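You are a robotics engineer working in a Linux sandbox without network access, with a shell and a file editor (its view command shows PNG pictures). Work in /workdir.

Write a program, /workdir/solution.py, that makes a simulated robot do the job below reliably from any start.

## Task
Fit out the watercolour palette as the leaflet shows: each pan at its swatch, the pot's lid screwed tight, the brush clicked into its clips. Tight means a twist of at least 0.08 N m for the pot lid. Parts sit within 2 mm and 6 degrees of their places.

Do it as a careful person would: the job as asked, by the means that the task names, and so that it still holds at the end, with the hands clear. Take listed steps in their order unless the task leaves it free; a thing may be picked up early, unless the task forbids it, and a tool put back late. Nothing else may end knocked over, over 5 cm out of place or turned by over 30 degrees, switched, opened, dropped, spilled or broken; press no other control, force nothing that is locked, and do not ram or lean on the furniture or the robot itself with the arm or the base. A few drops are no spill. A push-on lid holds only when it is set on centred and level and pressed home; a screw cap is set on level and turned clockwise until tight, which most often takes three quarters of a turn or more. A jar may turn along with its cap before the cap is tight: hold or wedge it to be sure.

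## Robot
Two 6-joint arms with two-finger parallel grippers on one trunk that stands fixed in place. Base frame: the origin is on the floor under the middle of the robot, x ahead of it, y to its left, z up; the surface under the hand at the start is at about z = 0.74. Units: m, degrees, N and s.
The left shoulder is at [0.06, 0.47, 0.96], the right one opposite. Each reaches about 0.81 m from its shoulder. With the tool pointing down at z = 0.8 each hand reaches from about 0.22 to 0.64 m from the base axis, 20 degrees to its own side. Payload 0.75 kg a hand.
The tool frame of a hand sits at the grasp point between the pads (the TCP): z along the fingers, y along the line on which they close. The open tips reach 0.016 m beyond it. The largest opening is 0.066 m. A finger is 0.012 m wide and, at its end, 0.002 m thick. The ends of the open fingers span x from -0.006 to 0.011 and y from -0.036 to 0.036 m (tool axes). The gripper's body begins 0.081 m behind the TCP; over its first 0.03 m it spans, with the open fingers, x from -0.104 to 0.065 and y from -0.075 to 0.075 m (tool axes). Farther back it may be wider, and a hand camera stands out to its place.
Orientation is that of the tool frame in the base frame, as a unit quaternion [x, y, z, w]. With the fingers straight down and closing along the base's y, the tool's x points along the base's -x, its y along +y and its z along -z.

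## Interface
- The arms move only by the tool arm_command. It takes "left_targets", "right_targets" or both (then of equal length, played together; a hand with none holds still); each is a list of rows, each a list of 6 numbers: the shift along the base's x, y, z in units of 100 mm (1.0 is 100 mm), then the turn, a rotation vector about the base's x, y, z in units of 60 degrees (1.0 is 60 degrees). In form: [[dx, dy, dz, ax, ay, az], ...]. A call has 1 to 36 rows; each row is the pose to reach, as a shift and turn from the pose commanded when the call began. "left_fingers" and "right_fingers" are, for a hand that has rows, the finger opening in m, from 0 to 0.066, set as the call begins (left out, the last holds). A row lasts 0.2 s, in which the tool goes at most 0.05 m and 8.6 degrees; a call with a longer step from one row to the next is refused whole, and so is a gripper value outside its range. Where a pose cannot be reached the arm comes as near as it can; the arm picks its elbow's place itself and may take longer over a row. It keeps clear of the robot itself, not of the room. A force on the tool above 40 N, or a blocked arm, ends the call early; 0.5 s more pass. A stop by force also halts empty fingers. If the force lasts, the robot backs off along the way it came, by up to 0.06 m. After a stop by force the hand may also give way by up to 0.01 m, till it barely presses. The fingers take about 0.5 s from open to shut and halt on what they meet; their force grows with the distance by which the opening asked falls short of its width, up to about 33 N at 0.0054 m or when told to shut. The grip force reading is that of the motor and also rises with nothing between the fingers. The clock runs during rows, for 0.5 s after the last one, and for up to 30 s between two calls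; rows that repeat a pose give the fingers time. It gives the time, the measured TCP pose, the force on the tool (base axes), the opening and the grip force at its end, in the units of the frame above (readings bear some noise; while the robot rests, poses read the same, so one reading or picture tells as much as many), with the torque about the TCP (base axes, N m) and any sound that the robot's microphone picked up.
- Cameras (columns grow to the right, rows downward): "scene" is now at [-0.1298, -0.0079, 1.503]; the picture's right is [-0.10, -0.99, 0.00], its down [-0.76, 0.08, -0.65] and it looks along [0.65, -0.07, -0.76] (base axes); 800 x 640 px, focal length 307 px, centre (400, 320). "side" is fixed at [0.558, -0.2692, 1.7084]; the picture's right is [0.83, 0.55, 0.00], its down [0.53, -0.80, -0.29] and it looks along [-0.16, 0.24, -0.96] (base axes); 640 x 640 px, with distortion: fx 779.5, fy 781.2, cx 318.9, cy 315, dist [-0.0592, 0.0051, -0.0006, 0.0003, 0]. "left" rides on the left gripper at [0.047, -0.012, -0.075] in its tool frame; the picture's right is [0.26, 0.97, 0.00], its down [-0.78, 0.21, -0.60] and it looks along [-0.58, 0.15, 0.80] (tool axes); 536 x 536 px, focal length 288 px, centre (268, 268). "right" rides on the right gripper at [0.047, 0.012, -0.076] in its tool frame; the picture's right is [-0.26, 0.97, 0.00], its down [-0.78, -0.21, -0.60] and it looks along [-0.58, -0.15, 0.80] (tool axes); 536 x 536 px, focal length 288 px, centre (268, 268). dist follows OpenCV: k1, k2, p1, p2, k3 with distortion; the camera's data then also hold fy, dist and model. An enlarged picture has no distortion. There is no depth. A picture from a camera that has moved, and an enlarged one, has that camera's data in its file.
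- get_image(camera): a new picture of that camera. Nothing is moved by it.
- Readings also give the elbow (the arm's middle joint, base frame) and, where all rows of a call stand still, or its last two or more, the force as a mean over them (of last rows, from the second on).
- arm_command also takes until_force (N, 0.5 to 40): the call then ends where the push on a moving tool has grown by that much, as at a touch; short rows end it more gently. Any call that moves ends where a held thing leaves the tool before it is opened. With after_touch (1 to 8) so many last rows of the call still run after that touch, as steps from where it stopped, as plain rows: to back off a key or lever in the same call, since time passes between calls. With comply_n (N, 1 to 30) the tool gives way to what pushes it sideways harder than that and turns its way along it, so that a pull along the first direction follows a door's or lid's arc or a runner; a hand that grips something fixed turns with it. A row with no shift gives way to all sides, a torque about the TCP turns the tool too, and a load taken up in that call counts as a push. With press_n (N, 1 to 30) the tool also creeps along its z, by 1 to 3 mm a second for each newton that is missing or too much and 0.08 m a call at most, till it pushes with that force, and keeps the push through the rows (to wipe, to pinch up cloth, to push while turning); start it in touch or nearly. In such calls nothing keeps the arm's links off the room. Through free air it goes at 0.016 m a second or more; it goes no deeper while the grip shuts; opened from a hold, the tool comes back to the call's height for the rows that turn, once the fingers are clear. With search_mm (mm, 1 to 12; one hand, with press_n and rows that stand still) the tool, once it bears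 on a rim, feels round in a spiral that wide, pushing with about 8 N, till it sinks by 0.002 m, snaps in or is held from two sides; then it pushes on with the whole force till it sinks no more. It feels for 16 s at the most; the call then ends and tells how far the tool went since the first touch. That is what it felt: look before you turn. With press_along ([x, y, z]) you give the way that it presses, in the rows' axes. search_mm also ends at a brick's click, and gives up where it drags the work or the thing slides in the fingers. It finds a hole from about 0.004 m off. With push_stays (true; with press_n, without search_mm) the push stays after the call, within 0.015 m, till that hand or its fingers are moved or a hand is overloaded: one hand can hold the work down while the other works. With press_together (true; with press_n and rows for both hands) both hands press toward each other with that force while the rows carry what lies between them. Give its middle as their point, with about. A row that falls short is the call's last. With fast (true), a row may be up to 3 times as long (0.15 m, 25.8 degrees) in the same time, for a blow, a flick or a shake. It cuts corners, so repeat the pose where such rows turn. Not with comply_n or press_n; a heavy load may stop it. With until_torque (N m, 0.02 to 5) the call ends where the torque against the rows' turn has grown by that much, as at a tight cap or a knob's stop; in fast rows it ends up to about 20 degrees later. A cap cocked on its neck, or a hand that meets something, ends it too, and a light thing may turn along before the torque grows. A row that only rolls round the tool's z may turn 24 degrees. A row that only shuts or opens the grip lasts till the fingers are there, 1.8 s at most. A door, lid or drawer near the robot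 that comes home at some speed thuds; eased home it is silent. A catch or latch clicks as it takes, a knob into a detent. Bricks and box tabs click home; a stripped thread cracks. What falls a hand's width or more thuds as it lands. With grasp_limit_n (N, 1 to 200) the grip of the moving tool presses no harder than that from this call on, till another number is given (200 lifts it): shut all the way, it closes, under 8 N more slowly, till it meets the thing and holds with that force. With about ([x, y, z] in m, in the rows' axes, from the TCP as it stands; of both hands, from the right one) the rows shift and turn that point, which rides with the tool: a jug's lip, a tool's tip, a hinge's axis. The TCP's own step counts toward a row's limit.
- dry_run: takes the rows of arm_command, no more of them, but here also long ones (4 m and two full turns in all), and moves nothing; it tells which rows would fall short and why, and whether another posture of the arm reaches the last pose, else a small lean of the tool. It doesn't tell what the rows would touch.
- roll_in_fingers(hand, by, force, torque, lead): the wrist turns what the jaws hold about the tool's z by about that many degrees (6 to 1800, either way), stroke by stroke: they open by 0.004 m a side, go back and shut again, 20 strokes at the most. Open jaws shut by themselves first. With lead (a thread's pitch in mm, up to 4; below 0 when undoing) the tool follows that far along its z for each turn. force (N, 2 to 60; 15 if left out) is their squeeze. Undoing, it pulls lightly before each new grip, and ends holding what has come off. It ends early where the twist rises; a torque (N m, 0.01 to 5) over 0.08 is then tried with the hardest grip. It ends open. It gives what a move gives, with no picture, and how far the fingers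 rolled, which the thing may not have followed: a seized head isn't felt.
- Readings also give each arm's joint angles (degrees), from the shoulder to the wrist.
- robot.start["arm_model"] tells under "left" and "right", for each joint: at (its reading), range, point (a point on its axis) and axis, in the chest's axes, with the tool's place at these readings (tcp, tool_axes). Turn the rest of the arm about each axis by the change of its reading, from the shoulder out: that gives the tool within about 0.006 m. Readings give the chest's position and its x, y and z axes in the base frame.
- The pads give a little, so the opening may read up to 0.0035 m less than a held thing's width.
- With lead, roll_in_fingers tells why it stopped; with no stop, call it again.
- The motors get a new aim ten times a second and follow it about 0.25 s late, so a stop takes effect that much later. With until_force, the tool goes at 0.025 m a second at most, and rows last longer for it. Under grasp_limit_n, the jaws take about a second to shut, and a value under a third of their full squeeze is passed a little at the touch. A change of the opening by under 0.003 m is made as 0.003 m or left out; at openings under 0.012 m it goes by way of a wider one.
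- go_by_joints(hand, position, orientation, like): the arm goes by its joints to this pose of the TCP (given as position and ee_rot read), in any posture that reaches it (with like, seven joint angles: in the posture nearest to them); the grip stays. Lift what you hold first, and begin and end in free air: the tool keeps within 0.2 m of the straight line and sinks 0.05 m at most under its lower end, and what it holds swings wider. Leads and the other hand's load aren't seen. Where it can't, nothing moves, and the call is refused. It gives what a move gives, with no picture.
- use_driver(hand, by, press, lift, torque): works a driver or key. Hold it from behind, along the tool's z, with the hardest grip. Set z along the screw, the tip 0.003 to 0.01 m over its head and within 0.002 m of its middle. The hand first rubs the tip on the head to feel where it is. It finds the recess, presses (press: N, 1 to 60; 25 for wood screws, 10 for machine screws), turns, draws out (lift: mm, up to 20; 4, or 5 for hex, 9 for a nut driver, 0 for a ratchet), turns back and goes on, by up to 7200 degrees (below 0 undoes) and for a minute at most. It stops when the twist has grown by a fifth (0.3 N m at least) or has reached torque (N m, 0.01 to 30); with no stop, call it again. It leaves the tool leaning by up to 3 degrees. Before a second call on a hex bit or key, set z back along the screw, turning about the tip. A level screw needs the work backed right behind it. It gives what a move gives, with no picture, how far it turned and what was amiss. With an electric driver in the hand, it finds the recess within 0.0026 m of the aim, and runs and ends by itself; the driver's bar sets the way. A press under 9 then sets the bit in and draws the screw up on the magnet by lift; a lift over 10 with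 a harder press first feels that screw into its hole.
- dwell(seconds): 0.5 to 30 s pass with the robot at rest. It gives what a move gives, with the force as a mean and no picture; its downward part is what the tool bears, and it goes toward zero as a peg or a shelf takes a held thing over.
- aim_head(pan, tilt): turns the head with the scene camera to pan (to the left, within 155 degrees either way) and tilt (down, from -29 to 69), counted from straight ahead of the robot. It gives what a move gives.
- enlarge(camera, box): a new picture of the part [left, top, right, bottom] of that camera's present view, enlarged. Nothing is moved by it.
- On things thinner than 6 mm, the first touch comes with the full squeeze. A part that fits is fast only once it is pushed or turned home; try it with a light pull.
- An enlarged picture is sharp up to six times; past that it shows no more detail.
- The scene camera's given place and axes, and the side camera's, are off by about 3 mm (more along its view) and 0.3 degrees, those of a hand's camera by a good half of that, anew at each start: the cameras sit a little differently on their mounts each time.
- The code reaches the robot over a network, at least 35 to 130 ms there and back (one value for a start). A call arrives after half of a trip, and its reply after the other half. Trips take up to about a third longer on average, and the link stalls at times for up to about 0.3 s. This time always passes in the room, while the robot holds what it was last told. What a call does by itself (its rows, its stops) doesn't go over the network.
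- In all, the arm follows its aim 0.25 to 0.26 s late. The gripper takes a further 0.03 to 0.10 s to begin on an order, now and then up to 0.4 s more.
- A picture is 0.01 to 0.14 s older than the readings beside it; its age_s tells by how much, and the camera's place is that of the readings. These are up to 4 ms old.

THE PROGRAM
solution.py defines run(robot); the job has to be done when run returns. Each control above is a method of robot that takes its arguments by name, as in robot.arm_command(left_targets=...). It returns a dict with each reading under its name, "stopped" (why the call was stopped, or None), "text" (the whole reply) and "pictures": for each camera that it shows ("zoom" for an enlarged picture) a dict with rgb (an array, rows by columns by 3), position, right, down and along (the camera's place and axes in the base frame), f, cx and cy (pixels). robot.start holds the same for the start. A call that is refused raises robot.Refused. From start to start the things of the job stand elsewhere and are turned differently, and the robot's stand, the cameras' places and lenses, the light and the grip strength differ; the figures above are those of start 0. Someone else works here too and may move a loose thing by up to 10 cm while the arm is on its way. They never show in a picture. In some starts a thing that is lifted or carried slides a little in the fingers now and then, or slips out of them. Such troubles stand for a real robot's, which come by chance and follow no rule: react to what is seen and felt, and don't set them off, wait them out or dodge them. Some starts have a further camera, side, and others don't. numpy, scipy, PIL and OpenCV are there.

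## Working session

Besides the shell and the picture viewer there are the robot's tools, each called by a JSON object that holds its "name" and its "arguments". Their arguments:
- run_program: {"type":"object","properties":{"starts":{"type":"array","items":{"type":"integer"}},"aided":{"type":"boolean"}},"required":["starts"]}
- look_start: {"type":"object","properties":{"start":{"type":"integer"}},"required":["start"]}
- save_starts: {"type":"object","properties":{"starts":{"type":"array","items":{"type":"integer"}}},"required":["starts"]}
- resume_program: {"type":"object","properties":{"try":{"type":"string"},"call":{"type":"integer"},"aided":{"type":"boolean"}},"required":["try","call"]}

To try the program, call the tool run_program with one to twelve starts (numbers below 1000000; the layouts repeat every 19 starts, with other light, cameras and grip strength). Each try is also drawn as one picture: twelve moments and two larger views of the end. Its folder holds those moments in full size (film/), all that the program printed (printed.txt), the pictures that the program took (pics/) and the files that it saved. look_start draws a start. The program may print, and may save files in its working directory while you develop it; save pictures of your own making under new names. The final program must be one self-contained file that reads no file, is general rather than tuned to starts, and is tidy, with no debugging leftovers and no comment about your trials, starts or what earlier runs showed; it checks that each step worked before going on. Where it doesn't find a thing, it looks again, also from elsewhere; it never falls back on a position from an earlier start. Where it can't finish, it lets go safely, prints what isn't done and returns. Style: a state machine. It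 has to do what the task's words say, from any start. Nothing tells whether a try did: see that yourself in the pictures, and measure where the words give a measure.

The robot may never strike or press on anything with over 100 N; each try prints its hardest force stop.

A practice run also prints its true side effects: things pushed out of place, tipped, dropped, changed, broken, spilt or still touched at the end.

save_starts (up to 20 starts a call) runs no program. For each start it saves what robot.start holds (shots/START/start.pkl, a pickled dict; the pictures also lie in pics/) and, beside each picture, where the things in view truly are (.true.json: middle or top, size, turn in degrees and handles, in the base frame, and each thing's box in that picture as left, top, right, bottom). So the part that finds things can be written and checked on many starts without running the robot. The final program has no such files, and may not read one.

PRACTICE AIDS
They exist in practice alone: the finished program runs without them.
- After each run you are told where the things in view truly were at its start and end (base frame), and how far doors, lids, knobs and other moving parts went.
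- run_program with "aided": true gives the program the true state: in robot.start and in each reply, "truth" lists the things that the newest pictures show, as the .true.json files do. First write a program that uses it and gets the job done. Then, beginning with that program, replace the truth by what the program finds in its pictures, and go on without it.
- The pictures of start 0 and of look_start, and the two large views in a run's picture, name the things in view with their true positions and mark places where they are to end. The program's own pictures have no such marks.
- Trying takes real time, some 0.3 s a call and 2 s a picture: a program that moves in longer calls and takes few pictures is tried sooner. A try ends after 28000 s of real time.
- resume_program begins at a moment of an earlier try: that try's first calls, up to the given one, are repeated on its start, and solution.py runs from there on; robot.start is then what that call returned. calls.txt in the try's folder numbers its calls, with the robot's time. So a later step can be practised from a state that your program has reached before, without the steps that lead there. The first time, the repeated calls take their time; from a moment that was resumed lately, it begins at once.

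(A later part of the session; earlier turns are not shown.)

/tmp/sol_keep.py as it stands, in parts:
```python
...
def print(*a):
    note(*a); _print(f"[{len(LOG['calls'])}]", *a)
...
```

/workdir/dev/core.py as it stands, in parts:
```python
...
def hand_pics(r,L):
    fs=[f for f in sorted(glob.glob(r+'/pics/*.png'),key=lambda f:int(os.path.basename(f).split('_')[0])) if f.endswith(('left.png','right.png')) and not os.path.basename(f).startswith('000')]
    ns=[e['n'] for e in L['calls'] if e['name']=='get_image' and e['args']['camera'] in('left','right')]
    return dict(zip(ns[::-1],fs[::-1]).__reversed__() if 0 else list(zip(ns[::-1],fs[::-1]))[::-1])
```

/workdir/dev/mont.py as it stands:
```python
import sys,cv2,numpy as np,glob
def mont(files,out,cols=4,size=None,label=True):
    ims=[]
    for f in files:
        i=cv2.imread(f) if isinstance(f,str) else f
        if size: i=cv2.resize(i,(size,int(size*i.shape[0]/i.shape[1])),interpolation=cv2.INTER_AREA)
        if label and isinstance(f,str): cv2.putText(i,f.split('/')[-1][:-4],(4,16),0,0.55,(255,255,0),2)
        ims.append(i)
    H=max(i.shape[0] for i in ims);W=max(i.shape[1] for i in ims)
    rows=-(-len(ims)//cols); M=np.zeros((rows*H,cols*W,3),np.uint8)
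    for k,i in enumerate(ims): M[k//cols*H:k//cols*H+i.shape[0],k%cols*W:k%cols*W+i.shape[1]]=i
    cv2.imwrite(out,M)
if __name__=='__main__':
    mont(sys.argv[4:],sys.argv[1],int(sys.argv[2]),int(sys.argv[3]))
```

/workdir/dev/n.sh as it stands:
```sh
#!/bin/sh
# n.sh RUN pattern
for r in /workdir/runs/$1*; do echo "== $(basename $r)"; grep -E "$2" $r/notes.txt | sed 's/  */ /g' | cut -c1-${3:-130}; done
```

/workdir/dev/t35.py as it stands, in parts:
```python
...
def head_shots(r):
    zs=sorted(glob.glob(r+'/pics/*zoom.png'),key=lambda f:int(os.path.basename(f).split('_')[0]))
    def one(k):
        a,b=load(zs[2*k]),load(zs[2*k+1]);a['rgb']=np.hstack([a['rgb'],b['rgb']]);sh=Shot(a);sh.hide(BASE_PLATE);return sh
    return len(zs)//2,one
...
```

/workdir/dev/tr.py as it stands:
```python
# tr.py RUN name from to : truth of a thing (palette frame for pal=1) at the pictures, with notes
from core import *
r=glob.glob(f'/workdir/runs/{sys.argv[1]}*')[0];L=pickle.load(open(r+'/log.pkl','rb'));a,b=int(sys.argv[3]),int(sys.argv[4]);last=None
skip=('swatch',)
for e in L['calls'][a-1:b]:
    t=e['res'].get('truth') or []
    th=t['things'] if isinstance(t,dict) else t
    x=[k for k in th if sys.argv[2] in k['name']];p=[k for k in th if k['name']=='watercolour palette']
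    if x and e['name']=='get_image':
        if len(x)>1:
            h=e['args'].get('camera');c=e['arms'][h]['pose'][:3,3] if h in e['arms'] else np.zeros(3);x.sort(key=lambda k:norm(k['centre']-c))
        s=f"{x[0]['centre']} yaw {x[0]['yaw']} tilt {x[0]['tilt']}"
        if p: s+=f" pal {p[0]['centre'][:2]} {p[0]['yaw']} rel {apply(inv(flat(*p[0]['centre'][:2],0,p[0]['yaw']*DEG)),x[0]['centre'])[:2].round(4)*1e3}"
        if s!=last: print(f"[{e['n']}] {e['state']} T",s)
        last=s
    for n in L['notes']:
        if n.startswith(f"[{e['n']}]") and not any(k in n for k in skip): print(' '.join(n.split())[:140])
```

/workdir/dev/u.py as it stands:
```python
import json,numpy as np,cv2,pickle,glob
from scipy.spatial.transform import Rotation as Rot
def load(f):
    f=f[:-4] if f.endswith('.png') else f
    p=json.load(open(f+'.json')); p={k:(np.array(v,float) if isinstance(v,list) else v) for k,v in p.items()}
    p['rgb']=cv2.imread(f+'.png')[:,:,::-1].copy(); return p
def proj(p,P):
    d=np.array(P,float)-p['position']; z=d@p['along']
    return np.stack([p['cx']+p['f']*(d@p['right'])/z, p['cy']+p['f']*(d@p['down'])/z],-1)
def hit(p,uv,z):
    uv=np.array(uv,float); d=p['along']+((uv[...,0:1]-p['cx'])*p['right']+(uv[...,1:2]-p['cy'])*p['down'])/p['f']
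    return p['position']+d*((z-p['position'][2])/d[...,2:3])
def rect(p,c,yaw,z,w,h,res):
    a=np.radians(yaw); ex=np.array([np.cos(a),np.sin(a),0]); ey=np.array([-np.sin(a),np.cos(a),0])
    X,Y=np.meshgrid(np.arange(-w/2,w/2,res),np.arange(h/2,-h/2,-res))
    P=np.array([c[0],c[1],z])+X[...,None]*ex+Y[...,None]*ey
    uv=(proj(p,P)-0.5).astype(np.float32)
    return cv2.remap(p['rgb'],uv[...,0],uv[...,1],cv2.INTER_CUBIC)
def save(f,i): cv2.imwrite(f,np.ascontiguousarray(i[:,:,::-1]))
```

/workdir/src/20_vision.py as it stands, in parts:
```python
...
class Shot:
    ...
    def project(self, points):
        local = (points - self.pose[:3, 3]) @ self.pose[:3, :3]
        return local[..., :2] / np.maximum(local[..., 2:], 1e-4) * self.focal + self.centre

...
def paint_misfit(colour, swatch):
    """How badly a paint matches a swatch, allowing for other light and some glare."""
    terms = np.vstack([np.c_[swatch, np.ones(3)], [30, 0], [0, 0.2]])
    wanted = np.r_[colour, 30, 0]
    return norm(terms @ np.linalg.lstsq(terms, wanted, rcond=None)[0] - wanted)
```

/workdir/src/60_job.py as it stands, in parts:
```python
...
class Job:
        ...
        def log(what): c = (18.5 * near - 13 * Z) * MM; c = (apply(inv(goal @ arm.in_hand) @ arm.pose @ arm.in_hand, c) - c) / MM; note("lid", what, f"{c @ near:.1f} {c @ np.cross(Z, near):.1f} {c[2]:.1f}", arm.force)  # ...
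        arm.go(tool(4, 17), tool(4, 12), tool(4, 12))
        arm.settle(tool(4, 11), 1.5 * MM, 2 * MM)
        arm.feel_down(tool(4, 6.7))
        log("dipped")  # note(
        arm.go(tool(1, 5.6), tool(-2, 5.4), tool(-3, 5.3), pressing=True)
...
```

```bash
cd /workdir && sed -n 290,540p src/60_job.py; cat dev/debug.py; cat dev/only.py
```

```text
        waiting = [part for part in self.bench.parts if not part.placed]
        if not waiting:
            return State.INSPECT
        if self.part is not waiting[0]:
            self.part, self.relays = waiting[0], 0
        if self.holding:
            return State.PLAN
        if self.troubles >= PATIENCE:
            return State.FINISH
        return State.SEARCH if self.part.pose is None else State.PLAN

    def search(self):
        """Look round with the hand cameras, first along the strip that the robot's base hides."""
        bench, part = self.bench, self.part
        bench.map_heights()
        across = np.arange(0.3, -0.45, -0.1)[::1 if part.shape is PAN else -1]
        for x, y in itertools.product((0.22, 0.33, 0.44, 0.55), across):
            arm = self.arms[int(y < -0.05)]
            poses = views(bench, arm, (x, y, TABLE), 0.01)
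            if poses:
                self.take_turn(arm)
                self.travel(arm, poses[self.troubles % len(poses)])
                arm.set_fingers(WIDE_OPEN)
                bench.register(arm.shoot(), (x, y), (0.13, 0.15))
            if part.pose is not None:
                return State.PLAN
        raise Trouble(f"the {part.name} is nowhere to be seen")

    def plan(self):
        """Choose the arm, the hold and the route. A held part that keeps giving trouble is laid down."""
        planner = Planner(self.bench, self.arms, self.part, self.route.hold if self.holding else None)
        lay_down = self.holding and (self.troubles_in_hand > 1 or self.troubles >= PATIENCE)
        routes = [] if lay_down else planner.direct()
        if lay_down or self.relays < 3 and self.part is not self.bench.brush and all(r.cost > 4 for r in routes):
            routes += planner.relayed()
        routes = [route for route in routes if route.cost < np.inf]
        if not routes:
            raise Trouble(f"the {self.part.name} or its place is out of reach")
        self.route = min(routes, key=lambda route: route.cost)
        return self.onward() if self.holding else State.PICK

    def onward(self):
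        """The state that follows once the part is in the hand."""
        arm = self.route.hold.arm
        if self.part is self.bench.lid and self.bench.on_neck(arm.pose @ arm.in_hand):
            return State.TIGHTEN
        if self.route.spot is not None:
            return State.SET_DOWN
        return {LID: State.PUT_ON, BRUSH: State.LAY}.get(self.part.shape, State.INSERT)

    def pick(self):
        """Come down on the part in two steps, measuring it before each, and grip it."""
        part, hold = self.part, self.route.hold
        arm, tool = hold.arm, self.route.taken @ hold.grip
        self.take_turn(arm)
        arm.set_fingers(hold.width + TAKING_ROOM)
        self.travel(arm, shift(z=HOVER) @ levelled(part.pose) @ tool)
        for height, closeness in ((part.shape.depth + 5 * MM, 3 * MM), (0, 1.2 * MM)):
            planned, part.pose = part.pose, self.see_part(arm)
            moved = untwist(inv(planned) @ part.pose)
            if norm(moved[:3]) > 0.015 or abs(moved[5]) > 15 * DEG:
                raise Trouble(f"the {part.name} has been moved")
            arm.settle(shift(z=height) @ levelled(part.pose) @ tool, 1.8 * MM, closeness)
        arm.set_fingers(0, grasp_limit_n=part.shape.squeeze)
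        if not -0.005 < arm.gap - hold.width < 0.002:
            raise Trouble(f"the {part.name} is not between the fingers")
        arm.held, arm.in_hand = part, inv(arm.pose) @ part.pose @ self.route.taken
        arm.in_hand[1, 3] = 0
        part.pose, part.tried, self.troubles_in_hand = None, True, 0
        return self.onward()

    def set_down(self):
        arm = self.route.hold.arm
        goal = self.route.spot @ inv(arm.in_hand)
        self.travel(arm, shift(z=10 * MM) @ goal)
        arm.feel_down(shift(z=-5 * MM) @ goal)
        self.let_go(arm)
        self.part.pose = flat(*self.part.pose[:2, 3], self.route.spot[2, 3], yaw_of(self.part.pose))
        self.relays += 1
        return State.CHOOSE

    def insert(self):
        """Dip one corner of the part into its recess, slide it to the walls there, and level it."""
        arm, shape = self.route.hold.arm, self.part.shape
        self.go_over_seat(arm)
        side = np.copysign(1, self.towards_shoulder(arm)[:2])
        corner = np.r_[side * shape.size[:2] / (2 if shape.symmetry else 2.83), -shape.size[2]]
        tilt = np.cross(Z, np.r_[1.25 * MM / corner[:2], 0])

        def tool(inward, height, share=1.0):
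            return arm.tipped(goal, corner, share * tilt, np.r_[side * (shape.play - inward * MM), height * MM])

        goal = self.aim_at_seat(arm)
        for _ in range(2):
            arm.go(tool(2.5, 16), tool(2.5, 9))
            arm.settle(tool(2.5, 9), 1.5 * MM, 2 * MM)
            goal = self.aim_at_seat(arm)
            arm.settle(tool(2.5, 8.5), MM, 2 * MM)
            arm.go(tool(2.5, 5), tool(2.5, 2), tool(2.5, 2), tool(0.5, 2), tool(-1.5, 2), tool(-1.5, 1),
                   tool(-1.2, -1, 0.6), tool(-0.6, -2.5, 0.3), tool(0, -3.5, 0), tool(0.3, -3.5, 0), pressing=True)
            note("inserted", untwist(inv(goal @ arm.in_hand) @ arm.pose @ arm.in_hand) * [1e3, 1e3, 1e3, 57, 57, 57], arm.force)
            if (arm.pose - goal)[2, 3] < 3.3 * MM:
                break
        self.let_go(arm)
        return State.CHECK

    def put_on(self):
        """Measure the pot from beside the lid; hook one side of the lid over its neck, and level it."""
        arm, lid, bench = self.route.hold.arm, self.part, self.bench
        self.route.seated = self.wound_back(arm, bench.seat(lid) @ inv(arm.in_hand))
        self.travel(arm, shift(z=0.02) @ self.seating(arm, bench.seat(lid)) @ shift(x=-0.036))
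        goal = self.seating(arm, self.see_neck(arm))
        if tilt_of(goal @ DOWN) > 5 * DEG:
            raise Trouble("the lid has tipped in the fingers")
        near = self.towards_shoulder(arm)

        def tool(outward, height, share=1.0):
            return arm.tipped(goal, (18.5 * near - 13 * Z) * MM, share * 16 * DEG * np.cross(Z, near),
                              (outward * near + height * Z) * MM)

        def log(what): c = (18.5 * near - 13 * Z) * MM; c = (apply(inv(goal @ arm.in_hand) @ arm.pose @ arm.in_hand, c) - c) / MM; note("lid", what, f"{c @ near:.1f} {c @ np.cross(Z, near):.1f} {c[2]:.1f}", arm.force)  # note(
        arm.go(tool(4, 17), tool(4, 12), tool(4, 12))
        arm.settle(tool(4, 11), 1.5 * MM, 2 * MM)
        arm.feel_down(tool(4, 6.7))
        log("dipped")  # note(
        arm.go(tool(1, 5.6), tool(-2, 5.4), tool(-3, 5.3), pressing=True)
        log("pulled")  # note(
        arm.go(tool(-3, 5, 0.75), tool(-3, 4.6, 0.5), tool(-2.5, 4.2, 0.25), tool(-2, 3.8, 0), pressing=True)
        log("level")  # note(
        arm.feel_down(goal)
        log("down")  # note(
        self.see_in_hand(arm)
        if not bench.on_neck(arm.pose @ arm.in_hand):
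            raise Trouble("the lid is not on the pot's neck")
        self.twists = []
        return State.TIGHTEN

    def tighten(self):
        """One stroke of the wrist. The lid is pressed down, so that the pot turns along only once it is tight."""
        lid, hold, bench = self.part, self.route.hold, self.bench
        arm, start, tight = hold.arm, levelled(hold.arm.pose @ hold.arm.in_hand), False
        for angle in np.arange(STEP, STROKE / 2 - arm.joints[5] + 5 * DEG, STEP):
            run_down = len(self.twists) - THREAD // STEP
            goal = arm.at_own_height(start @ turn(Z, -angle) @ inv(arm.in_hand))
            if angle > STEP and arm.strain(goal) == np.inf:
                break
            arm.go(goal, pressing=True, push=14 if run_down >= 0 else 10)
            self.twists.append(arm.torque)
            note(f"turn {angle / DEG:.0f}", apply(inv(self.bench.seat(lid)), (arm.pose @ arm.in_hand)[:3, 3]) / MM, f"{arm.torque:.2f}", arm.force)
            tight = run_down >= 2 and np.median(self.twists[-3:]) > TIGHT
            if tight or bench.off_seat(lid, arm.pose @ arm.in_hand)[1] < -4 * MM:
                break
        self.let_go(arm)
        lid.pose = flat(*lid.pose[:2, 3], max(lid.pose[2, 3], bench.seat(lid)[2, 3]), yaw_of(lid.pose))
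        if tight:
            inward = (bench.palette - lid.pose)[:2, 3]
            arm.go(flat(*lid.pose[:2, 3], bench.seat(lid)[2, 3] + HOVER, np.arctan2(inward[1], inward[0])) @ hold.grip)
            return State.CHECK
        if len(self.twists) * STEP > 3 * THREAD:
            raise Trouble("the lid does not get tight")
        self.route.taken = self.wound_back(arm, lid.pose @ hold.grip)
        return State.PICK

    def lay(self):
        """Lay the brush in its clips. Once it has snapped in, it is not lifted again."""
        arm = self.route.hold.arm
        if not self.snapped:
            self.go_over_seat(arm)
        for _ in range(6):
            if self.snapped or self.lower_brush(arm):
                self.let_go(arm)
                return self.tick_off() if self.snapped else State.CLIP
            arm.go(shift(z=9 * MM) @ arm.pose)
        raise Trouble("the brush does not come to lie in its clips")

    def clip(self):
        """Press on the handle with the shut fingertips until the brush is heard to snap in."""
        arm = self.route.hold.arm
        arm.set_fingers(WIDE_OPEN)
        self.confirm_seat(arm)
        arm.set_fingers(0)
        tool = self.bench.seat(self.part) @ self.route.seated @ self.route.hold.grip
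        top = apply(self.part.pose, [BRUSH.hold_x, 0, 0]) + BRUSH.size[2] / 2 * Z
        tool = shift(*top - apply(tool, [Fingers.pad, 0, Fingers.tip])) @ tool
        arm.go(shift(z=12 * MM) @ tool)
        arm.settle(shift(z=7 * MM) @ tool, MM, 2 * MM)
        arm.feel_down(shift(z=-4 * MM) @ tool)
        for push in range(9, 28, 3):
            note("press", push, untwist(inv(tool) @ arm.pose) * [1e3, 1e3, 1e3, 57, 57, 57], arm.force, self.link.sounds)
            if self.snapped or arm.force > 32 or (tool - arm.pose)[2, 3] > 5 * MM:
                break
            arm.go(arm.pose, pressing=True, push=push)
        arm.ease_off()
        arm.go(shift(z=HOVER) @ arm.pose)
        if not self.snapped:
            raise Trouble("the brush does not snap in")
        return self.tick_off()

    def check(self):
        self.confirm_seat(self.route.hold.arm)
        return self.tick_off()

    def tick_off(self):
        self.part.placed, self.part.pose, self.troubles = True, None, 0
        return State.CHOOSE

    def inspect(self):
        """With the hands clear, see that the parts are still in their places. The lid stands for the pot."""
        bench, shot = self.bench, self.head_shot()
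        bench.lid.placed = bench.at_seat(shot, bench.lid) is not None
        shot.hide(np.vstack([apply(bench.seat(part), part.shape.body) for part in (bench.pot, bench.lid)]))
        for part in bench.parts:
            if part not in (bench.pot, bench.lid, bench.brush):
                part.placed = bench.at_seat(shot, part) is not None
        note("inspect", *[f"{Fit(shot, part.shape, bench.seat(part), spread(2, 1, 0.5, 2), (5, 3, 2, 1.5)).support:.2f}" for part in bench.parts], [part.name for part in bench.parts if not part.placed])
        self.inspections += 1
        return State.FINISH if self.inspections > 2 or all(part.placed for part in bench.parts) else State.SURVEY

    def recover(self):
        """Free the hands, keeping hold of a part that can be lifted, and look at everything anew."""
        for arm in self.arms:
            if arm.held and arm.gap < self.route.hold.width - 0.005:
                arm.held = None
            elif arm.held is self.bench.lid and self.bench.on_neck(arm.pose @ arm.in_hand, 7 * MM):
                self.let_go(arm)
            elif arm.held is self.bench.brush and self.snapped:
                self.let_go(arm)
            elif not arm.held and arm.pose[2, 3] < 0.82:
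                arm.ease_off()
                arm.set_fingers(arm.gap + LEAVING_ROOM)
            if arm.pose[2, 3] < 0.82:
                arm.go(shift(z=HOVER) @ arm.pose)
        self.troubles_in_hand += self.holding
        return State.SURVEY

    def finish(self):
        """Lower what is still held until it rests, and take both hands clear."""
        for arm in self.arms:
            if arm.held:
                floor = shift(z=TABLE - apply(arm.pose @ arm.in_hand, arm.held.shape.body)[:, 2].min()) @ arm.pose
                arm.feel_down(floor)
                self.let_go(arm)
            self.park(arm)
        return State.END


def run(robot):
    Job(robot).run()


# ======== practice only ========
import pickle, traceback, sys, time
np.set_printoptions(precision=2, suppress=True, linewidth=200)
LOG = dict(calls=[], fits=[], notes=[])
CUR = {}
_call = Link.call
def _dcall(self, name, **a):
    r = _call(self, name, **a)
    job = CUR.get("job")
    e = dict(n=len(LOG["calls"]) + 1, name=name, args=a, state=CUR.get("state"), fn=[f.name for f in traceback.extract_stack()[-7:-1]],
             res={k: v for k, v in r.items() if k != "pictures"})
    if job:
        e["arms"] = {m.hand: dict(pose=m.pose, wish=m.true_pose(m.wish, m.errors), q=m.joints, qw=m.wish, aim=m.aim, bias=m.bias.copy(), load=m.load, errors=m.errors, in_hand=m.in_hand, held=m.held and m.held.name) for m in job.arms}
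    LOG["calls"].append(e)
    return r
Link.call = _dcall
_best = best_fit
def best_fit(shot, shape, guess, *a, **k):
    f = _best(shot, shape, guess, *a, **k)
    LOG["fits"].append(dict(n=len(LOG["calls"]), shape=type(shape).__name__, cam=shot.pose, pose=f.pose, guess=guess, support=f.support, seen=f.seen,
                            hidden=np.packbits(shot.hidden), fn=traceback.extract_stack()[-2].name, info=f.info, cov=a[0]))
    return f
def note(*a):
    LOG["notes"].append(f"[{len(LOG['calls'])}] " + " ".join(str(x) for x in a))
_print = print
def print(*a):
    note(*a); _print(f"[{len(LOG['calls'])}]", *a)
def _wrap(name):
    f = getattr(Job, name)
    def g(self):
        CUR["state"] = name; CUR["job"] = self
        r = f(self)
        if name == "plan":
            p = self.route
            note("plan", self.part.name, p.hold.arm.hand, f"lean {np.degrees(np.arcsin(p.hold.grip[2, 0])):.0f} x{p.hold.crosswise} cost {p.cost:.1f}", self.part.pose[:3, 3] * 1000 if self.part.pose is not None else None, "relay" if p.spot is not None else "")
        if name == "survey":
            note("survey missing", [p.name for p in self.bench.parts if p.pose is None and not p.placed])
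        return r
    setattr(Job, name, g)
for _s in State:
    if hasattr(Job, _s.name.lower()): _wrap(_s.name.lower())
_run = run
def run(robot):
    try:
        _run(robot)
    except Exception:
        _print(traceback.format_exc()[-900:])
    finally:
        pickle.dump(LOG, open("log.pkl", "wb")); open("notes.txt", "w").write("\n".join(LOG["notes"]) + "\n")
def only(*names):
    _init = Job.__init__
    def init(self, robot):
        _init(self, robot)
        if not any("pan" in n for n in names): self.uncalibrated = self.arms[1:]
    Job.__init__ = init
    _choose = Job.choose
    def choose(self):
        every = self.bench.parts; self.bench.parts = [p for p in every if p.name in names]
        try: return _choose(self)
        finally: self.bench.parts = every
    Job.choose = choose
    Job.inspect = lambda self: State.FINISH
```

```bash
cd /workdir && cat dev/t49.py; ls /tmp/paint.pkl; cat dev/core.py | head -60; ls runs | tail -30
```

```text
from t35 import *
import re
def ringpts(hx,hy,n=10):
    c=box(hx,hy);return np.vstack([np.c_[np.linspace(a,b,n,endpoint=False),np.zeros(n)] for a,b in zip(c,np.roll(c,-1,0))])*MM
def feats(sh,T):
    def samp(P):
        px=sh.project(apply(T,P));px=px[sh.shows(px)];return sh.sample(px[None])[0] if len(px) else np.full((1,3),np.nan)
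    return dict(paint=np.median(samp(PAN.face),0),rim=samp(ringpts(11.2,17.2)),ring=samp(np.vstack([ringpts(12+d,18+d)-[0,0,.0135] for d in(14,20,26)])),d=norm(sh.pose[:3,3]-T[:3,3]))
D=[]
for r in sorted(glob.glob('/workdir/runs/02[059]*')+glob.glob('/workdir/runs/031*')):
    L=pickle.load(open(r+'/log.pkl','rb'));P=hand_pics(r,L);n,one=head_shots(r);sh=one(0);b=Bench()
    fs=search(sh,PALETTE,(0.44,-0.06,PALETTE_TOP),(.25,.4),3)
    if not fs: continue
    b.palette=levelled(fs[0].pose);b.note_swatches(sh,b.palette)
    im,shown=sh.from_above(shift(.4,0,TABLE),(.15,.3),.004)
    rec=dict(run=os.path.basename(r),sw=np.array(b.swatches['scene']),card=sh.colour(b.palette,PALETTE.face),table=np.median(im[shown],0),head={},hand=[])
    s=int(r.split('start')[1]);tp=[]
    for e in L['calls'][:8]:
        th=e['res'].get('truth') or [];th=th['things'] if isinstance(th,dict) else th
        x=[t for t in th if t['name']=='paint pan']
        if len(x)==8: tp=x;break
    b.register(sh,b.MIDDLE,(.26,.48));sh=one(0)
    for k,p in enumerate(b.pans):
        if p.pose is not None: rec['head'][k]=feats(sh,p.pose)
    ids={int(m.group(1)):int(m.group(2)) for m in(re.match(r'\[(\d+)\] paint (\d)',l) for l in L['notes']) if m}
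    first={}
    for f in L['fits']:
        if f['fn']=='see_part' and f['shape']=='Pan' and f['n'] in ids and f['n'] in P and f['support']>.8:
            k=ids[f['n']]
            if 'start41' in r and k in(1,6):
                if f['n']>530: continue
                k=1 if f['pose'][0,3]>.3 else 6
            h=Shot(load(P[f['n']]),f['cam']);h.hidden=np.unpackbits(f['hidden'])[:h.hidden.size].reshape(h.hidden.shape)
            rec['hand'].append((k,'near',f['n'],f['pose'][2,3]>.758,feats(h,f['pose'])));first.setdefault(k,(f['n'],f['pose']))
    mounts={}
    for f in L['fits']:
        if f['n'] in P and f['shape']!='type': h=L['calls'][f['n']-1]['args']['camera'];mounts[h]=inv(L['calls'][f['n']-1]['arms'][h]['pose'])@f['cam']
    cnt=0
    for n,fn in P.items():
        e=L['calls'][n-1];h=e['args']['camera']
        if e['state']!='search' or h not in mounts or cnt>12: continue
        cnt+=1;a=e['arms'][h];hs=Shot(load(fn),a['pose']@mounts[h])
        for s in(-1,1): hs.hide(apply(a['pose'],Fingers.finger(s,.066)))
        for k,(n0,T) in first.items():
            if n0>n:
                f=Fit(hs,PAN,T,spread(3,1,.5,4),(5,3,2,1.5,1.5))
                if f.support>.7 and f.seen>.5: rec['hand'].append((k,'far',n,False,feats(hs,f.pose)))
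    D.append(rec)
pickle.dump(D,open('/tmp/paint.pkl','wb'));print(len(D),sum(len(r['hand']) for r in D),sum(x[1]=='far' for r in D for x in r['hand']))
for r in D[::4]: print(r['run'],r['card'].round(),r['table'].round(),r['sw'][[0,1,2,6]].round().tolist(),[r['head'][k]['paint'].round().tolist() for k in(0,1,6) if k in r['head']])
/tmp/paint.pkl
import glob,sys,json,pickle,time,os
for _f in sorted(glob.glob('/workdir/src/*.py')): exec(compile(open(_f).read(),_f,'exec'),globals())
sys.path.insert(0,'/workdir/dev')
from u import load,save
from mont import mont
np.set_printoptions(precision=2,suppress=True,linewidth=200)
def truth(s):
    th={}
    for f in glob.glob(f'/workdir/shots/{s%19}/pics/*.true.json'):
        for t in json.load(open(f))['things']: th[(t['name'],tuple(t['centre']))]=t
    o={}
    for k in sorted(th): o.setdefault(k[0],[]).append(th[k])
    return o
def draw(shot,items,sc=2,crop=None,mask=True):
    i=shot.rgb.copy()
    if mask: i[shot.hidden>0]=i[shot.hidden>0]*.7+[0,0,70]
    i=cv2.resize(i.clip(0,255).astype(np.uint8),None,fx=sc,fy=sc,interpolation=cv2.INTER_CUBIC)
    for shape,T in items:
        P=shape.edges(apply(inv(T),shot.pose[:3,3]),False)[0]
        for u,v in shot.project(apply(T,P)):
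            if abs(u)<2000 and abs(v)<2000: cv2.circle(i,(int(u*sc*16-8),int(v*sc*16-8)),18,(0,255,0),-1,cv2.LINE_AA,4)
    if crop:
        u,v=(shot.project(items[0][1][:3,3])*sc).astype(int);i=cv2.copyMakeBorder(i,crop,crop,crop,crop,0)[max(v,0):max(v,0)+2*crop,max(u,0):max(u,0)+2*crop]
    return np.ascontiguousarray(i[:,:,::-1])
def survey_shot(r):
    a,b=[load(f) for f in sorted(glob.glob(r+'/pics/*zoom.png'))[:2]]
    a['rgb']=np.hstack([a['rgb'],b['rgb']]);sh=Shot(a);sh.hide(prism(box(100,700,80),740,835));return sh
class FakeRobot:
    def __init__(s,n): s.start=pickle.load(open(f'/workdir/shots/{n%19}/start.pkl','rb'))
def true_bench(s):
    tr=truth(s);b=Bench();P=lambda t,z:flat(*t['centre'][:2],z,t['yaw']*DEG)
    b.palette=P(tr['watercolour palette'][0],PALETTE_TOP)
    for p,t in zip(b.parts,tr['paint pan']): p.pose=P(t,PAN.levels[0])
    for p,n in zip(b.parts[8:],['mixing dish','water pot','pot lid','travel brush']): p.pose=P(tr[n][0],p.shape.levels[0])
    b.brush.pose=b.brush.pose@shift(-.004)
    c=np.full((1041,601),TABLE,np.float32);x=np.arange(601)*MM+.14
    c[100:640]+=np.maximum(0,x-.605)/np.tan(20*DEG)
    b.clutter=c;return b
def hand_pics(r,L):
    fs=[f for f in sorted(glob.glob(r+'/pics/*.png'),key=lambda f:int(os.path.basename(f).split('_')[0])) if f.endswith(('left.png','right.png')) and not os.path.basename(f).startswith('000')]
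    ns=[e['n'] for e in L['calls'] if e['name']=='get_image' and e['args']['camera'] in('left','right')]
    return dict(zip(ns[::-1],fs[::-1]).__reversed__() if 0 else list(zip(ns[::-1],fs[::-1]))[::-1])
028_start3
028_start4
028_start7
029_start22
029_start23
029_start26
029_start29
029_start31
029_start32
029_start33
029_start34
029_start35
029_start36
029_start37
029_start49
030_start31
031_start23
031_start26
031_start31
031_start32
031_start35
031_start40
031_start41
031_start43
031_start44
031_start46
031_start48
031_start49
032_start26
032_start40
```

```bash
cd /workdir/dev && cat > t50.py <<'E'
from core import *
D=pickle.load(open('/tmp/paint.pkl','rb'))
def mis(c,sw): m=np.array([paint_misfit(c,s) for s in sw]);return m
def ev(name,fn,kind):
    marg=[];bad=[]
    for r in D:
        items=[(k,f) for k,f in r['head'].items()] if kind=='head' else [(x[0],x[4]) for x in r['hand'] if x[1]==kind]
        for k,f in items:
            if np.isnan(f['paint']).any() or np.isnan(f['rim']).any(): continue
            m=fn(r,f);o=np.delete(m,k).min()-m[k];marg.append(o)
            if o<0: bad.append((r['run'],k,int(m.argmin()),round(o)))
    marg=np.array(marg);print(f"{name:10s} {kind:5s} n={len(marg)} wrong={len(bad)} pct1/5/25={np.percentile(marg,[0,1,5,25]).round(1)}",bad[:8])
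def rim(f): return np.percentile(f['rim'],70,axis=0)
def tab(f): return np.nanmedian(f['ring'],0)
for kind in('head','near','far'):
    ev('raw',lambda r,f:mis(f['paint'],r['sw']),kind)
    ev('rim',lambda r,f:mis(f['paint']/rim(f)*r['card'],r['sw']),kind)
    ev('table',lambda r,f:mis(f['paint']/tab(f)*r['table'],r['sw']),kind)
for r in D[:3]+[x for x in D if '41' in x['run']]:
    print(r['run'],r['card'].round(),r['table'].round());print(r['sw'].round().tolist())
    for k,f in r['head'].items(): print('  head',k,f['paint'].round(),rim(f).round(),tab(f).round())
    for x in r['hand']:
        if x[0] in(0,1,2,6): print('  hand',x[:4],x[4]['paint'].round(),rim(x[4]).round(),tab(x[4]).round())
E
python3 t50.py 2>&1 | cut -c1-260 | head -90
```

```text
raw        head  n=216 wrong=0 pct1/5/25=[12.8 13.8 15.7 27. ] []
rim        head  n=216 wrong=0 pct1/5/25=[12.8 14.2 15.7 26.3] []
table      head  n=216 wrong=0 pct1/5/25=[14.4 15.1 17.4 24.8] []
raw        near  n=656 wrong=41 pct1/5/25=[-13.2 -10.6  -1.3  11.4] [('025_start20', 1, 6, -8), ('025_start20', 6, 7, 0), ('025_start27', 0, 1, -2), ('029_start23', 2, 6, -5), ('029_start29', 3, 7, -1), ('029_start29', 6, 7, -7), ('029_start32', 1, 6, -1), ('0
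rim        near  n=656 wrong=15 pct1/5/25=[-14.1  -5.4   4.   13.9] [('025_start20', 1, 6, 0), ('029_start26', 1, 6, -1), ('029_start32', 1, 6, -1), ('029_start32', 1, 6, -4), ('029_start35', 1, 6, -10), ('029_start35', 1, 6, -8), ('029_start35', 1, 6, -12), (
table      near  n=656 wrong=44 pct1/5/25=[-69.9 -13.1  -2.8  10.6] [('020_start2', 1, 6, -1), ('020_start2', 3, 4, -63), ('020_start2', 3, 4, -70), ('025_start20', 1, 6, -8), ('025_start27', 6, 7, -1), ('029_start23', 2, 6, -1), ('029_start26', 0, 1, -5), ('0
raw        far   n=106 wrong=1 pct1/5/25=[-3.5  2.9  8.1 12.9] [('025_start27', 6, 1, -4)]
rim        far   n=106 wrong=2 pct1/5/25=[-3.2 -0.4  8.5 12.6] [('029_start36', 4, 7, -1), ('029_start36', 4, 7, -3)]
table      far   n=106 wrong=2 pct1/5/25=[-8.5 -3.   9.1 13.6] [('029_start36', 4, 7, -9), ('031_start41', 4, 7, -3)]
020_start0 [231. 220. 202.] [111. 118. 124.]
[[227.0, 192.0, 46.0], [221.0, 115.0, 37.0], [195.0, 49.0, 40.0], [102.0, 55.0, 118.0], [53.0, 65.0, 151.0], [58.0, 127.0, 69.0], [118.0, 68.0, 43.0], [50.0, 47.0, 44.0]]
  head 0 [225. 187.  43.] [240. 228. 208.] [112. 127. 134.]
  head 1 [215. 110.  38.] [244. 224. 211.] [111. 125. 133.]
  head 2 [189.  47.  39.] [244. 222. 214.] [112. 129. 137.]
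  head 3 [ 97.  61. 110.] [233. 225. 218.] [104. 114. 122.]
  head 4 [ 55.  65. 142.] [234. 229. 225.] [106. 117. 125.]
  head 5 [ 57. 124.  68.] [230. 231. 218.] [115. 132. 140.]
  head 6 [99. 62. 43.] [224. 215. 204.] [ 97. 110. 119.]
  head 7 [47. 44. 42.] [237. 232. 223.] [111. 126. 134.]
  hand (0, 'near', 19, np.False_) [226. 190.  62.] [234. 224. 209.] [112. 126. 135.]
  hand (0, 'near', 21, np.False_) [218. 181.  58.] [228. 219. 202.] [108. 120. 130.]
  hand (1, 'near', 37, np.False_) [248. 146.  78.] [254. 243. 235.] [122. 138. 148.]
  hand (1, 'near', 39, np.False_) [236. 129.  62.] [252. 240. 229.] [120. 135. 145.]
  hand (2, 'near', 56, np.False_) [229.  83.  76.] [255. 253. 245.] [136. 155. 165.]
  hand (2, 'near', 58, np.False_) [191.  63.  57.] [240. 230. 217.] [125. 143. 151.]
  hand (6, 'near', 138, np.False_) [126.  90.  73.] [220. 215. 208.] [105. 122. 129.]
  hand (6, 'near', 141, np.False_) [128.  91.  77.] [232. 226. 216.] [116. 134. 145.]
020_start2 [255. 254. 235.] [138. 143. 148.]
[[255.0, 224.0, 65.0], [255.0, 136.0, 49.0], [232.0, 58.0, 46.0], [126.0, 66.0, 139.0], [66.0, 78.0, 176.0], [72.0, 152.0, 81.0], [145.0, 82.0, 51.0], [62.0, 56.0, 51.0]]
  head 0 [255. 219.  64.] [254. 253. 235.] [138. 149. 156.]
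  head 1 [251. 133.  57.] [255. 255. 251.] [136. 146. 153.]
  head 2 [228.  57.  46.] [254. 253. 250.] [141. 157. 164.]
  head 3 [122.  70. 133.] [255. 255. 255.] [134. 142. 148.]
  head 4 [ 66.  76. 163.] [253. 252. 252.] [127. 138. 144.]
  head 5 [ 69. 145.  78.] [253. 254. 251.] [139. 152. 158.]
  head 6 [131.  78.  54.] [254. 252. 249.] [125. 133. 139.]
  head 7 [61. 56. 52.] [254. 254. 253.] [142. 156. 162.]
  hand (0, 'near', 19, np.False_) [255. 239. 106.] [255. 255. 240.] [164. 165. 166.]
  hand (0, 'near', 21, np.False_) [255. 209.  81.] [255. 251. 225.] [157. 156. 157.]
  hand (1, 'near', 39, np.False_) [253. 139.  82.] [255. 254. 241.] [151. 149. 151.]
  hand (1, 'near', 41, np.False_) [234. 128.  80.] [255. 243. 226.] [139. 137. 139.]
  hand (2, 'near', 58, np.False_) [249.  84.  71.] [255. 254. 245.] [178. 183. 185.]
  hand (2, 'near', 61, np.False_) [220.  78.  67.] [255. 251. 239.] [174. 178. 179.]
  hand (6, 'near', 226, np.False_) [135. 102.  86.] [227. 222. 214.] [106. 115. 121.]
  hand (6, 'near', 228, np.False_) [133.  98.  83.] [240. 231. 220.] [117. 127. 134.]
025_start19 [237. 228. 214.] [114. 122. 133.]
[[232.0, 197.0, 47.0], [226.0, 117.0, 40.0], [198.0, 50.0, 43.0], [103.0, 56.0, 124.0], [55.0, 66.0, 160.0], [59.0, 131.0, 74.0], [120.0, 70.0, 46.0], [51.0, 47.0, 46.0]]
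  head 0 [231. 194.  47.] [239. 230. 214.] [116. 131. 143.]
  head 1 [222. 113.  41.] [242. 226. 217.] [113. 128. 141.]
  head 2 [193.  49.  42.] [242. 226. 221.] [115. 132. 145.]
  head 3 [100.  64. 115.] [229. 222. 217.] [106. 117. 129.]
  head 4 [ 57.  68. 152.] [236. 232. 231.] [108. 120. 132.]
  head 5 [ 58. 125.  71.] [229. 232. 222.] [119. 136. 148.]
  head 6 [101.  64.  46.] [218. 210. 203.] [ 99. 113. 126.]
  head 7 [49. 46. 45.] [235. 231. 225.] [113. 129. 142.]
  hand (0, 'near', 19, np.False_) [235. 194.  68.] [250. 237. 222.] [113. 127. 137.]
  hand (0, 'near', 21, np.False_) [213. 174.  57.] [217. 203. 189.] [102. 112. 122.]
  hand (1, 'near', 39, np.False_) [242. 140.  76.] [255. 246. 237.] [123. 137. 146.]
  hand (1, 'near', 42, np.False_) [229. 121.  59.] [249. 236. 224.] [119. 131. 141.]
  hand (2, 'near', 61, np.False_) [202.  70.  64.] [247. 234. 225.] [124. 138. 146.]
  hand (2, 'near', 63, np.False_) [205.  66.  60.] [255. 249. 235.] [136. 153. 163.]
  hand (6, 'near', 136, np.False_) [148. 106.  88.] [255. 255. 253.] [113. 122. 131.]
  hand (6, 'near', 139, np.False_) [130.  91.  76.] [244. 234. 224.] [119. 134. 146.]
031_start41 [255. 254. 245.] [130. 142. 153.]
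[[255.0, 225.0, 59.0], [253.0, 136.0, 48.0], [226.0, 60.0, 51.0], [120.0, 67.0, 147.0], [63.0, 78.0, 184.0], [69.0, 152.0, 87.0], [138.0, 82.0, 55.0], [60.0, 57.0, 55.0]]
  head 0 [255. 220.  57.] [255. 255. 241.] [131. 151. 166.]
  head 1 [249. 133.  49.] [255. 253. 250.] [131. 151. 166.]
  head 2 [217.  57.  50.] [255. 254. 253.] [133. 156. 172.]
  head 3 [117.  73. 142.] [255. 255. 255.] [131. 149. 164.]
  head 4 [ 65.  79. 172.] [255. 255. 255.] [121. 139. 153.]
  head 5 [ 65. 144.  82.] [254. 254. 253.] [128. 148. 161.]
  head 7 [56. 54. 54.] [255. 255. 255.] [126. 141. 155.]
  hand (0, 'near', 20, np.False_) [202. 170.  41.] [255. 255. 242.] [144. 167. 182.]
  hand (0, 'near', 22, np.False_) [135. 109.  18.] [207. 204. 193.] [153. 177. 193.]
  hand (1, 'near', 43, np.False_) [255. 172. 103.] [255. 255. 253.] [160. 185. 200.]
  hand (1, 'near', 45, np.False_) [255. 155.  93.] [255. 255. 253.] [158. 182. 197.]
  hand (6, 'near', 399, np.False_) [179. 140. 123.] [255. 255. 255.] [161. 184. 201.]
  hand (6, 'near', 402, np.False_) [176. 143. 128.] [255. 255. 255.] [162. 187. 205.]
  hand (2, 'near', 418, np.False_) [255. 118. 113.] [255. 255. 254.] [168. 196. 211.]
  hand (2, 'near', 420, np.False_) [234. 112. 107.] [255. 255. 254.] [159. 186. 201.]
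  hand (1, 'near', 521, np.False_) [255. 186. 139.] [255. 255. 253.] [151. 168. 181.]
  hand (1, 'near', 523, np.False_) [252. 171. 133.] [254. 253. 247.] [143. 156. 168.]
  hand (6, 'far', 58, False) [170. 123. 101.] [255. 255. 255.] [152. 172. 188.]
  hand (6, 'far', 63, False) [216. 169. 145.] [255. 255. 255.] [183. 209. 228.]
  hand (6, 'far', 71, False) [141.  95.  73.] [210. 203. 198.] [134. 150. 164.]
  hand (6, 'far', 74, False) [126.  83.  62.] [183. 175. 169.] [121. 135. 146.]
  hand (6, 'far', 77, False) [141.  95.  74.] [201. 189. 186.] [140. 153. 165.]
  hand (6, 'far', 80, False) [146. 103.  85.] [194. 187. 183.] [143. 154. 167.]
  hand (6, 'far', 90, False) [189. 141. 118.] [255. 255. 255.] [171. 194. 213.]
  hand (2, 'far', 90, False) [254.  88.  78.] [255. 253. 253.] [188. 223. 244.]
```

```bash
cd /workdir && cat runs/031_start46/printed.txt | head -40; dev/n.sh 031_start46 "." 170 | awk -F'[][]' '$2>=235 && $2<=275'; ls runs/031_start46 runs/031_start46/film; cat dev/show.py
```

```text
[250] insert: the right hand was stopped: stopped in row 10 (right hand): the held thing left the tool; the commanded pose is now the measured one
[321] pick: the mixing dish is not where it was
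[393] pick: the mixing dish is not where it was
[403] pick: the mixing dish is not where it was
[522] search: the mixing dish is nowhere to be seen
[638] search: the mixing dish is nowhere to be seen
[647] pick: the mixing dish is not where it was
[720] pick: the mixing dish is not where it was
[785] pick: the mixing dish is not where it was
[795] pick: the mixing dish is not where it was
[802] Not done: mixing dish, pot, lid, brush
[236] in hand pan 8 1.00 0.70 [ 0.55 0.03 -0.25 -0.24 -3.35 -0.21]
[236] swatch 0 0 0 0 0 0 0 0 1.00 0.17 [-0.23 -0.11 1.25 0.01 0.19 -0.01]
[238] inserted [ 0.85 0.28 1.64 0.14 0.08 -0.01] 3.0 pull -1.5
[241] swatch 0 0 0 0 0 0 0 0 1.00 0.30 [ 0.73 -0.08 0.74 0. 0.21 0.19]
[241] check pan 8 1.00 [ 0.12 -0.41 0.29] 2.0
[241] plan mixing dish right lean 0 x0 cost 0.0 [ 461.61 -399.37 757.17] 
[250] insert: the right hand was stopped: stopped in row 10 (right hand): the held thing left the tool; the commanded pose is now the measured one
[257] survey missing ['mixing dish']
runs/031_start46:
calls.txt
film
film.png
log.pkl
notes.txt
pics
printed.txt
solution.py

runs/031_start46/film:
00_0s.png
01_67s.png
02_123s.png
03_207s.png
04_326s.png
05_507s.png
06_720s.png
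07_896s.png
08_1053s.png
09_1254s.png
10_1436s.png
11_1589s.png
# show.py RUN from to [scale crop cols] : overlay fits ;  show.py RUN -c from to : calls
from core import *
r=glob.glob(f'/workdir/runs/{sys.argv[1]}*')[0];L=pickle.load(open(r+'/log.pkl','rb'))
if sys.argv[2]=='-c':
    for e in L['calls'][int(sys.argv[3])-1:int(sys.argv[4])]:
        h='left' if 'left_targets' in e['args'] or e['args'].get('camera')=='left' or e['args'].get('hand')=='left' else 'right';a=e['arms'][h];R=e['res']
        if e['name']=='get_image':
            print(e['n'],'pic',h[0],*[f"{f['shape']} {f['support']:.2f}/{f['seen']:.2f} d{untwist(inv(f['guess'])@f['pose'])*[1e3,1e3,1e3,57,57,57]}" for f in L['fits'] if f['n']==e['n']]);continue
        off=a['pose'][:3,3]-a['wish'][:3,3]
        print(e['n'],e['state'],'/'.join(x for x in e['fn'][-4:] if x not in('command','follow','g',e['state'],'run')),h[0],len(e['args'].get(h+'_targets',[])),a['pose'][:3,3]*1e3,'off',(off*1e3).round(1),f"{norm(rotvec(a['pose']@inv(a['wish'])))/DEG:.1f}d",'F',np.round(R.get(h+'_wrist_force',0)),'gap',R.get(h+'_finger_gap'),R.get('stopped') or '')
    sys.exit()
a,b=int(sys.argv[2]),int(sys.argv[3]);sc=float(sys.argv[4]) if len(sys.argv)>4 else .75;cols=int(sys.argv[5]) if len(sys.argv)>5 else 4
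SH=dict(FilledPalette=FilledPalette([p.seat for p in Bench().pans]),Palette=PALETTE,Pan=PAN,Dish=DISH,Pot=POT,Lid=LID,Brush=BRUSH);ims=[]
for n,f in hand_pics(r,L).items():
    if not a<=n<=b: continue
    F=[x for x in L['fits'] if x['n']==n and x['shape'] in SH];sh=Shot(load(f),F[0]['cam'] if F else None)
    i=draw(sh,[(SH[x['shape']],x['pose']) for x in F],sc,mask=False)
    cv2.putText(i,f"{n} "+' '.join(f"{x['support']:.2f}" for x in F),(4,i.shape[0]-8),0,.55,(0,255,255),2);ims.append(i)
cols=min(cols,len(ims));ims+=[ims[0]*0]*(-len(ims)%cols)
cv2.imwrite('/workdir/v/a.png',np.vstack([np.hstack(ims[i:i+cols]) for i in range(0,len(ims),cols)]))
```

```bash
cd /workdir/dev && python3 show.py 031_start46 -c 242 260 | cut -c1-200; python3 tr.py 031_start46 "mixing dish" 244 330 | cut -c1-200 | head -30; ls ../runs/031_start46/pics | grep zoom | head -12; cat t35.py
```

```text
242 pick travel/go l 20 [279.08 421.54 961.43] off [-0.9 -1.5  1.4] 1.0d F [ 6. -1.  1.] gap 0.0422 
243 pick set_fingers r 1 [ 276.99 -422.77  960.13] off [-3.   0.2  0.1] 0.3d F [5. 1. 0.] gap 0.0492 
244 pick travel/go r 14 [ 463.69 -395.8   797.19] off [-0.2  0.5 -1. ] 0.4d F [-5. -1.  3.] gap 0.0492 
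245 pic r Dish 0.99/1.00 d[ 0.55  4.14  0.55  0.22  0.09 -0.5 ]
246 pick settle/go r 2 [ 460.64 -393.13  779.73] off [-0.3  0.3  1. ] 0.2d F [2. 1. 2.] gap 0.0492 
247 pic r Dish 0.98/1.00 d[0.1  0.3  0.07 0.08 0.1  0.12]
248 pick settle/go r 2 [ 460.91 -393.36  764.78] off [ 0.1 -0.2  1. ] 0.1d F [1. 0. 2.] gap 0.0492 
249 pick set_fingers r 1 [ 460.9  -393.57  764.49] off [ 0.1 -0.4  0.7] 0.2d F [2. 1. 6.] gap 0.0396 
250 insert travel/go r 13 [ 501.71 -217.04  798.7 ] off [ -4.  -19.5   7.8] 3.6d F [-4. -2. -0.] gap 0.0 stopped in row 10 (right hand): the held thing left the tool; the commanded pose is now the mea
251 recover go r 3 [ 500.66 -217.31  829.21] off [-1.  -0.3 -4.5] 0.6d F [ 1.  1. -4.] gap 0.0 
252 survey travel/go r 19 [ 278.08 -421.4   957.46] off [-1.9  1.6 -2.5] 0.2d F [6. 2. 0.] gap 0.0 
253 survey head_shot/park/renew_aim r 0 [ 277.2  -423.99  958.93] off [-2.8 -1.  -1.1] 0.3d F [ 3.  0. -2.] gap 0.0 
254 survey head_shot r 0 [ 277.1  -424.19  958.92] off [-2.9 -1.2 -1.1] 0.3d F [ 3.  1. -1.] gap 0.0 
255 pic r
256 survey head_shot/picture r 0 [ 277.1  -424.19  958.92] off [-2.9 -1.2 -1.1] 0.3d F 0 gap None 
257 survey head_shot/picture r 0 [ 277.1  -424.19  958.92] off [-2.9 -1.2 -1.1] 0.3d F 0 gap None 
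258 search travel/go r 24 [ 224.77 -409.97  911.07] off [-0.2 -1.3  1.1] 0.6d F [3. 2. 1.] gap 0.0 
259 search set_fingers r 1 [ 224.58 -409.87  911.17] off [-0.4 -1.2  1.2] 0.7d F [4. 1. 0.] gap 0.0659 
260 pic r
[245] pick T [0.459, -0.4, 0.748] yaw 52.0 tilt 0 pal [0.448, -0.157] 93.0 rel [-243.2    1.7]
[250] insert: the right hand was stopped: stopped in row 10 (right hand): the held thing left the tool; the commanded pose is now the measur
[255] survey T [0.479, -0.312, 0.756] yaw 62.0 tilt 9 pal [0.448, -0.157] 93.0 rel [-156.4  -22.8]
[257] survey missing ['mixing dish']
[318] plan mixing dish right lean 0 x0 cost 17.5 [ 481.49 -308.91 756.86]
[321] pick: the mixing dish is not where it was
[328] survey missing ['mixing dish']
006_zoom.json
006_zoom.png
007_zoom.json
007_zoom.png
290_zoom.json
290_zoom.png
291_zoom.json
291_zoom.png
366_zoom.json
366_zoom.png
367_zoom.json
367_zoom.png
from t23 import *
def head_shots(r):
    zs=sorted(glob.glob(r+'/pics/*zoom.png'),key=lambda f:int(os.path.basename(f).split('_')[0]))
    def one(k):
        a,b=load(zs[2*k]),load(zs[2*k+1]);a['rgb']=np.hstack([a['rgb'],b['rgb']]);sh=Shot(a);sh.hide(BASE_PLATE);return sh
    return len(zs)//2,one
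if __name__=='__main__':
  for r in sorted(glob.glob('/workdir/runs/029*')+glob.glob('/workdir/runs/025*')):
    if 'fitted out' not in open(r+'/notes.txt').read() and 'start26' not in r: continue
    L=pickle.load(open(r+'/log.pkl','rb'));n,one=head_shots(r);sh=one(n-1 if 'start26' not in r else 2)
    g=[f for f in L['fits'] if f['shape']=='Palette' and f['support']>.8 and f['n']<(350 if 'start26' in r else 9999)][-1]['pose']
    pal=Fit(sh,PALETTE,levelled(g),spread(3,1,.5,4),(8,5,3,2,1.5,1.5));T=pal.pose@shift(0,-.096,.0028)
    f=Fit(sh,BRUSH,T,spread(2,1,.5,2),(5,3,2,1.5))
    P,o,v=resid(sh,BRUSH,T@shift(0,*untwist(inv(T)@f.pose)[1:3]));m=(len(P)-16)//2
    sc=norm(np.diff(sh.project(apply(T,[[0,0,0],[.001,0,0]])),axis=0))
    red=lambda p:(lambda c:(c@[1,-2.2,1.2])/c[0] if c is not None else np.nan)(sh.colour(f.pose,p))
    print(os.path.basename(r),f"{pal.support:.2f} {f.support:.2f}",untwist(inv(T)@f.pose)[:3]*1e3,f"butt {np.nanmedian(o[2*m:2*m+8])/sc:.2f} end {np.nanmedian(o[2*m+8:])/sc:.2f} px/mm {sc:.1f} face {red(BRUSH.face):.2f} fer {red(BRUSH.ferrule):.2f} past {red(BRUSH.past_butt):.2f}")
```

```bash
cd /workdir/dev && cat > t51.py <<'E'
from t35 import *
r='/workdir/runs/031_start46';n,one=head_shots(r);sh=one(1)
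u,v=sh.project(np.array([.479,-.312,.756])).astype(int)
i=sh.rgb[max(0,v-200):v+200,u-300:u+200].astype(np.uint8)
L=pickle.load(open(r+'/log.pkl','rb'));P=hand_pics(r,L)
j=load(P[321])['rgb']
i=cv2.resize(i,None,fx=536/i.shape[0],fy=536/i.shape[0])
cv2.imwrite('/workdir/v/a.png',np.hstack([i[:536],j])[:,:,::-1]);print(sh.rgb.shape)
E
python3 t51.py
```

```text
(640, 1600, 3)
```

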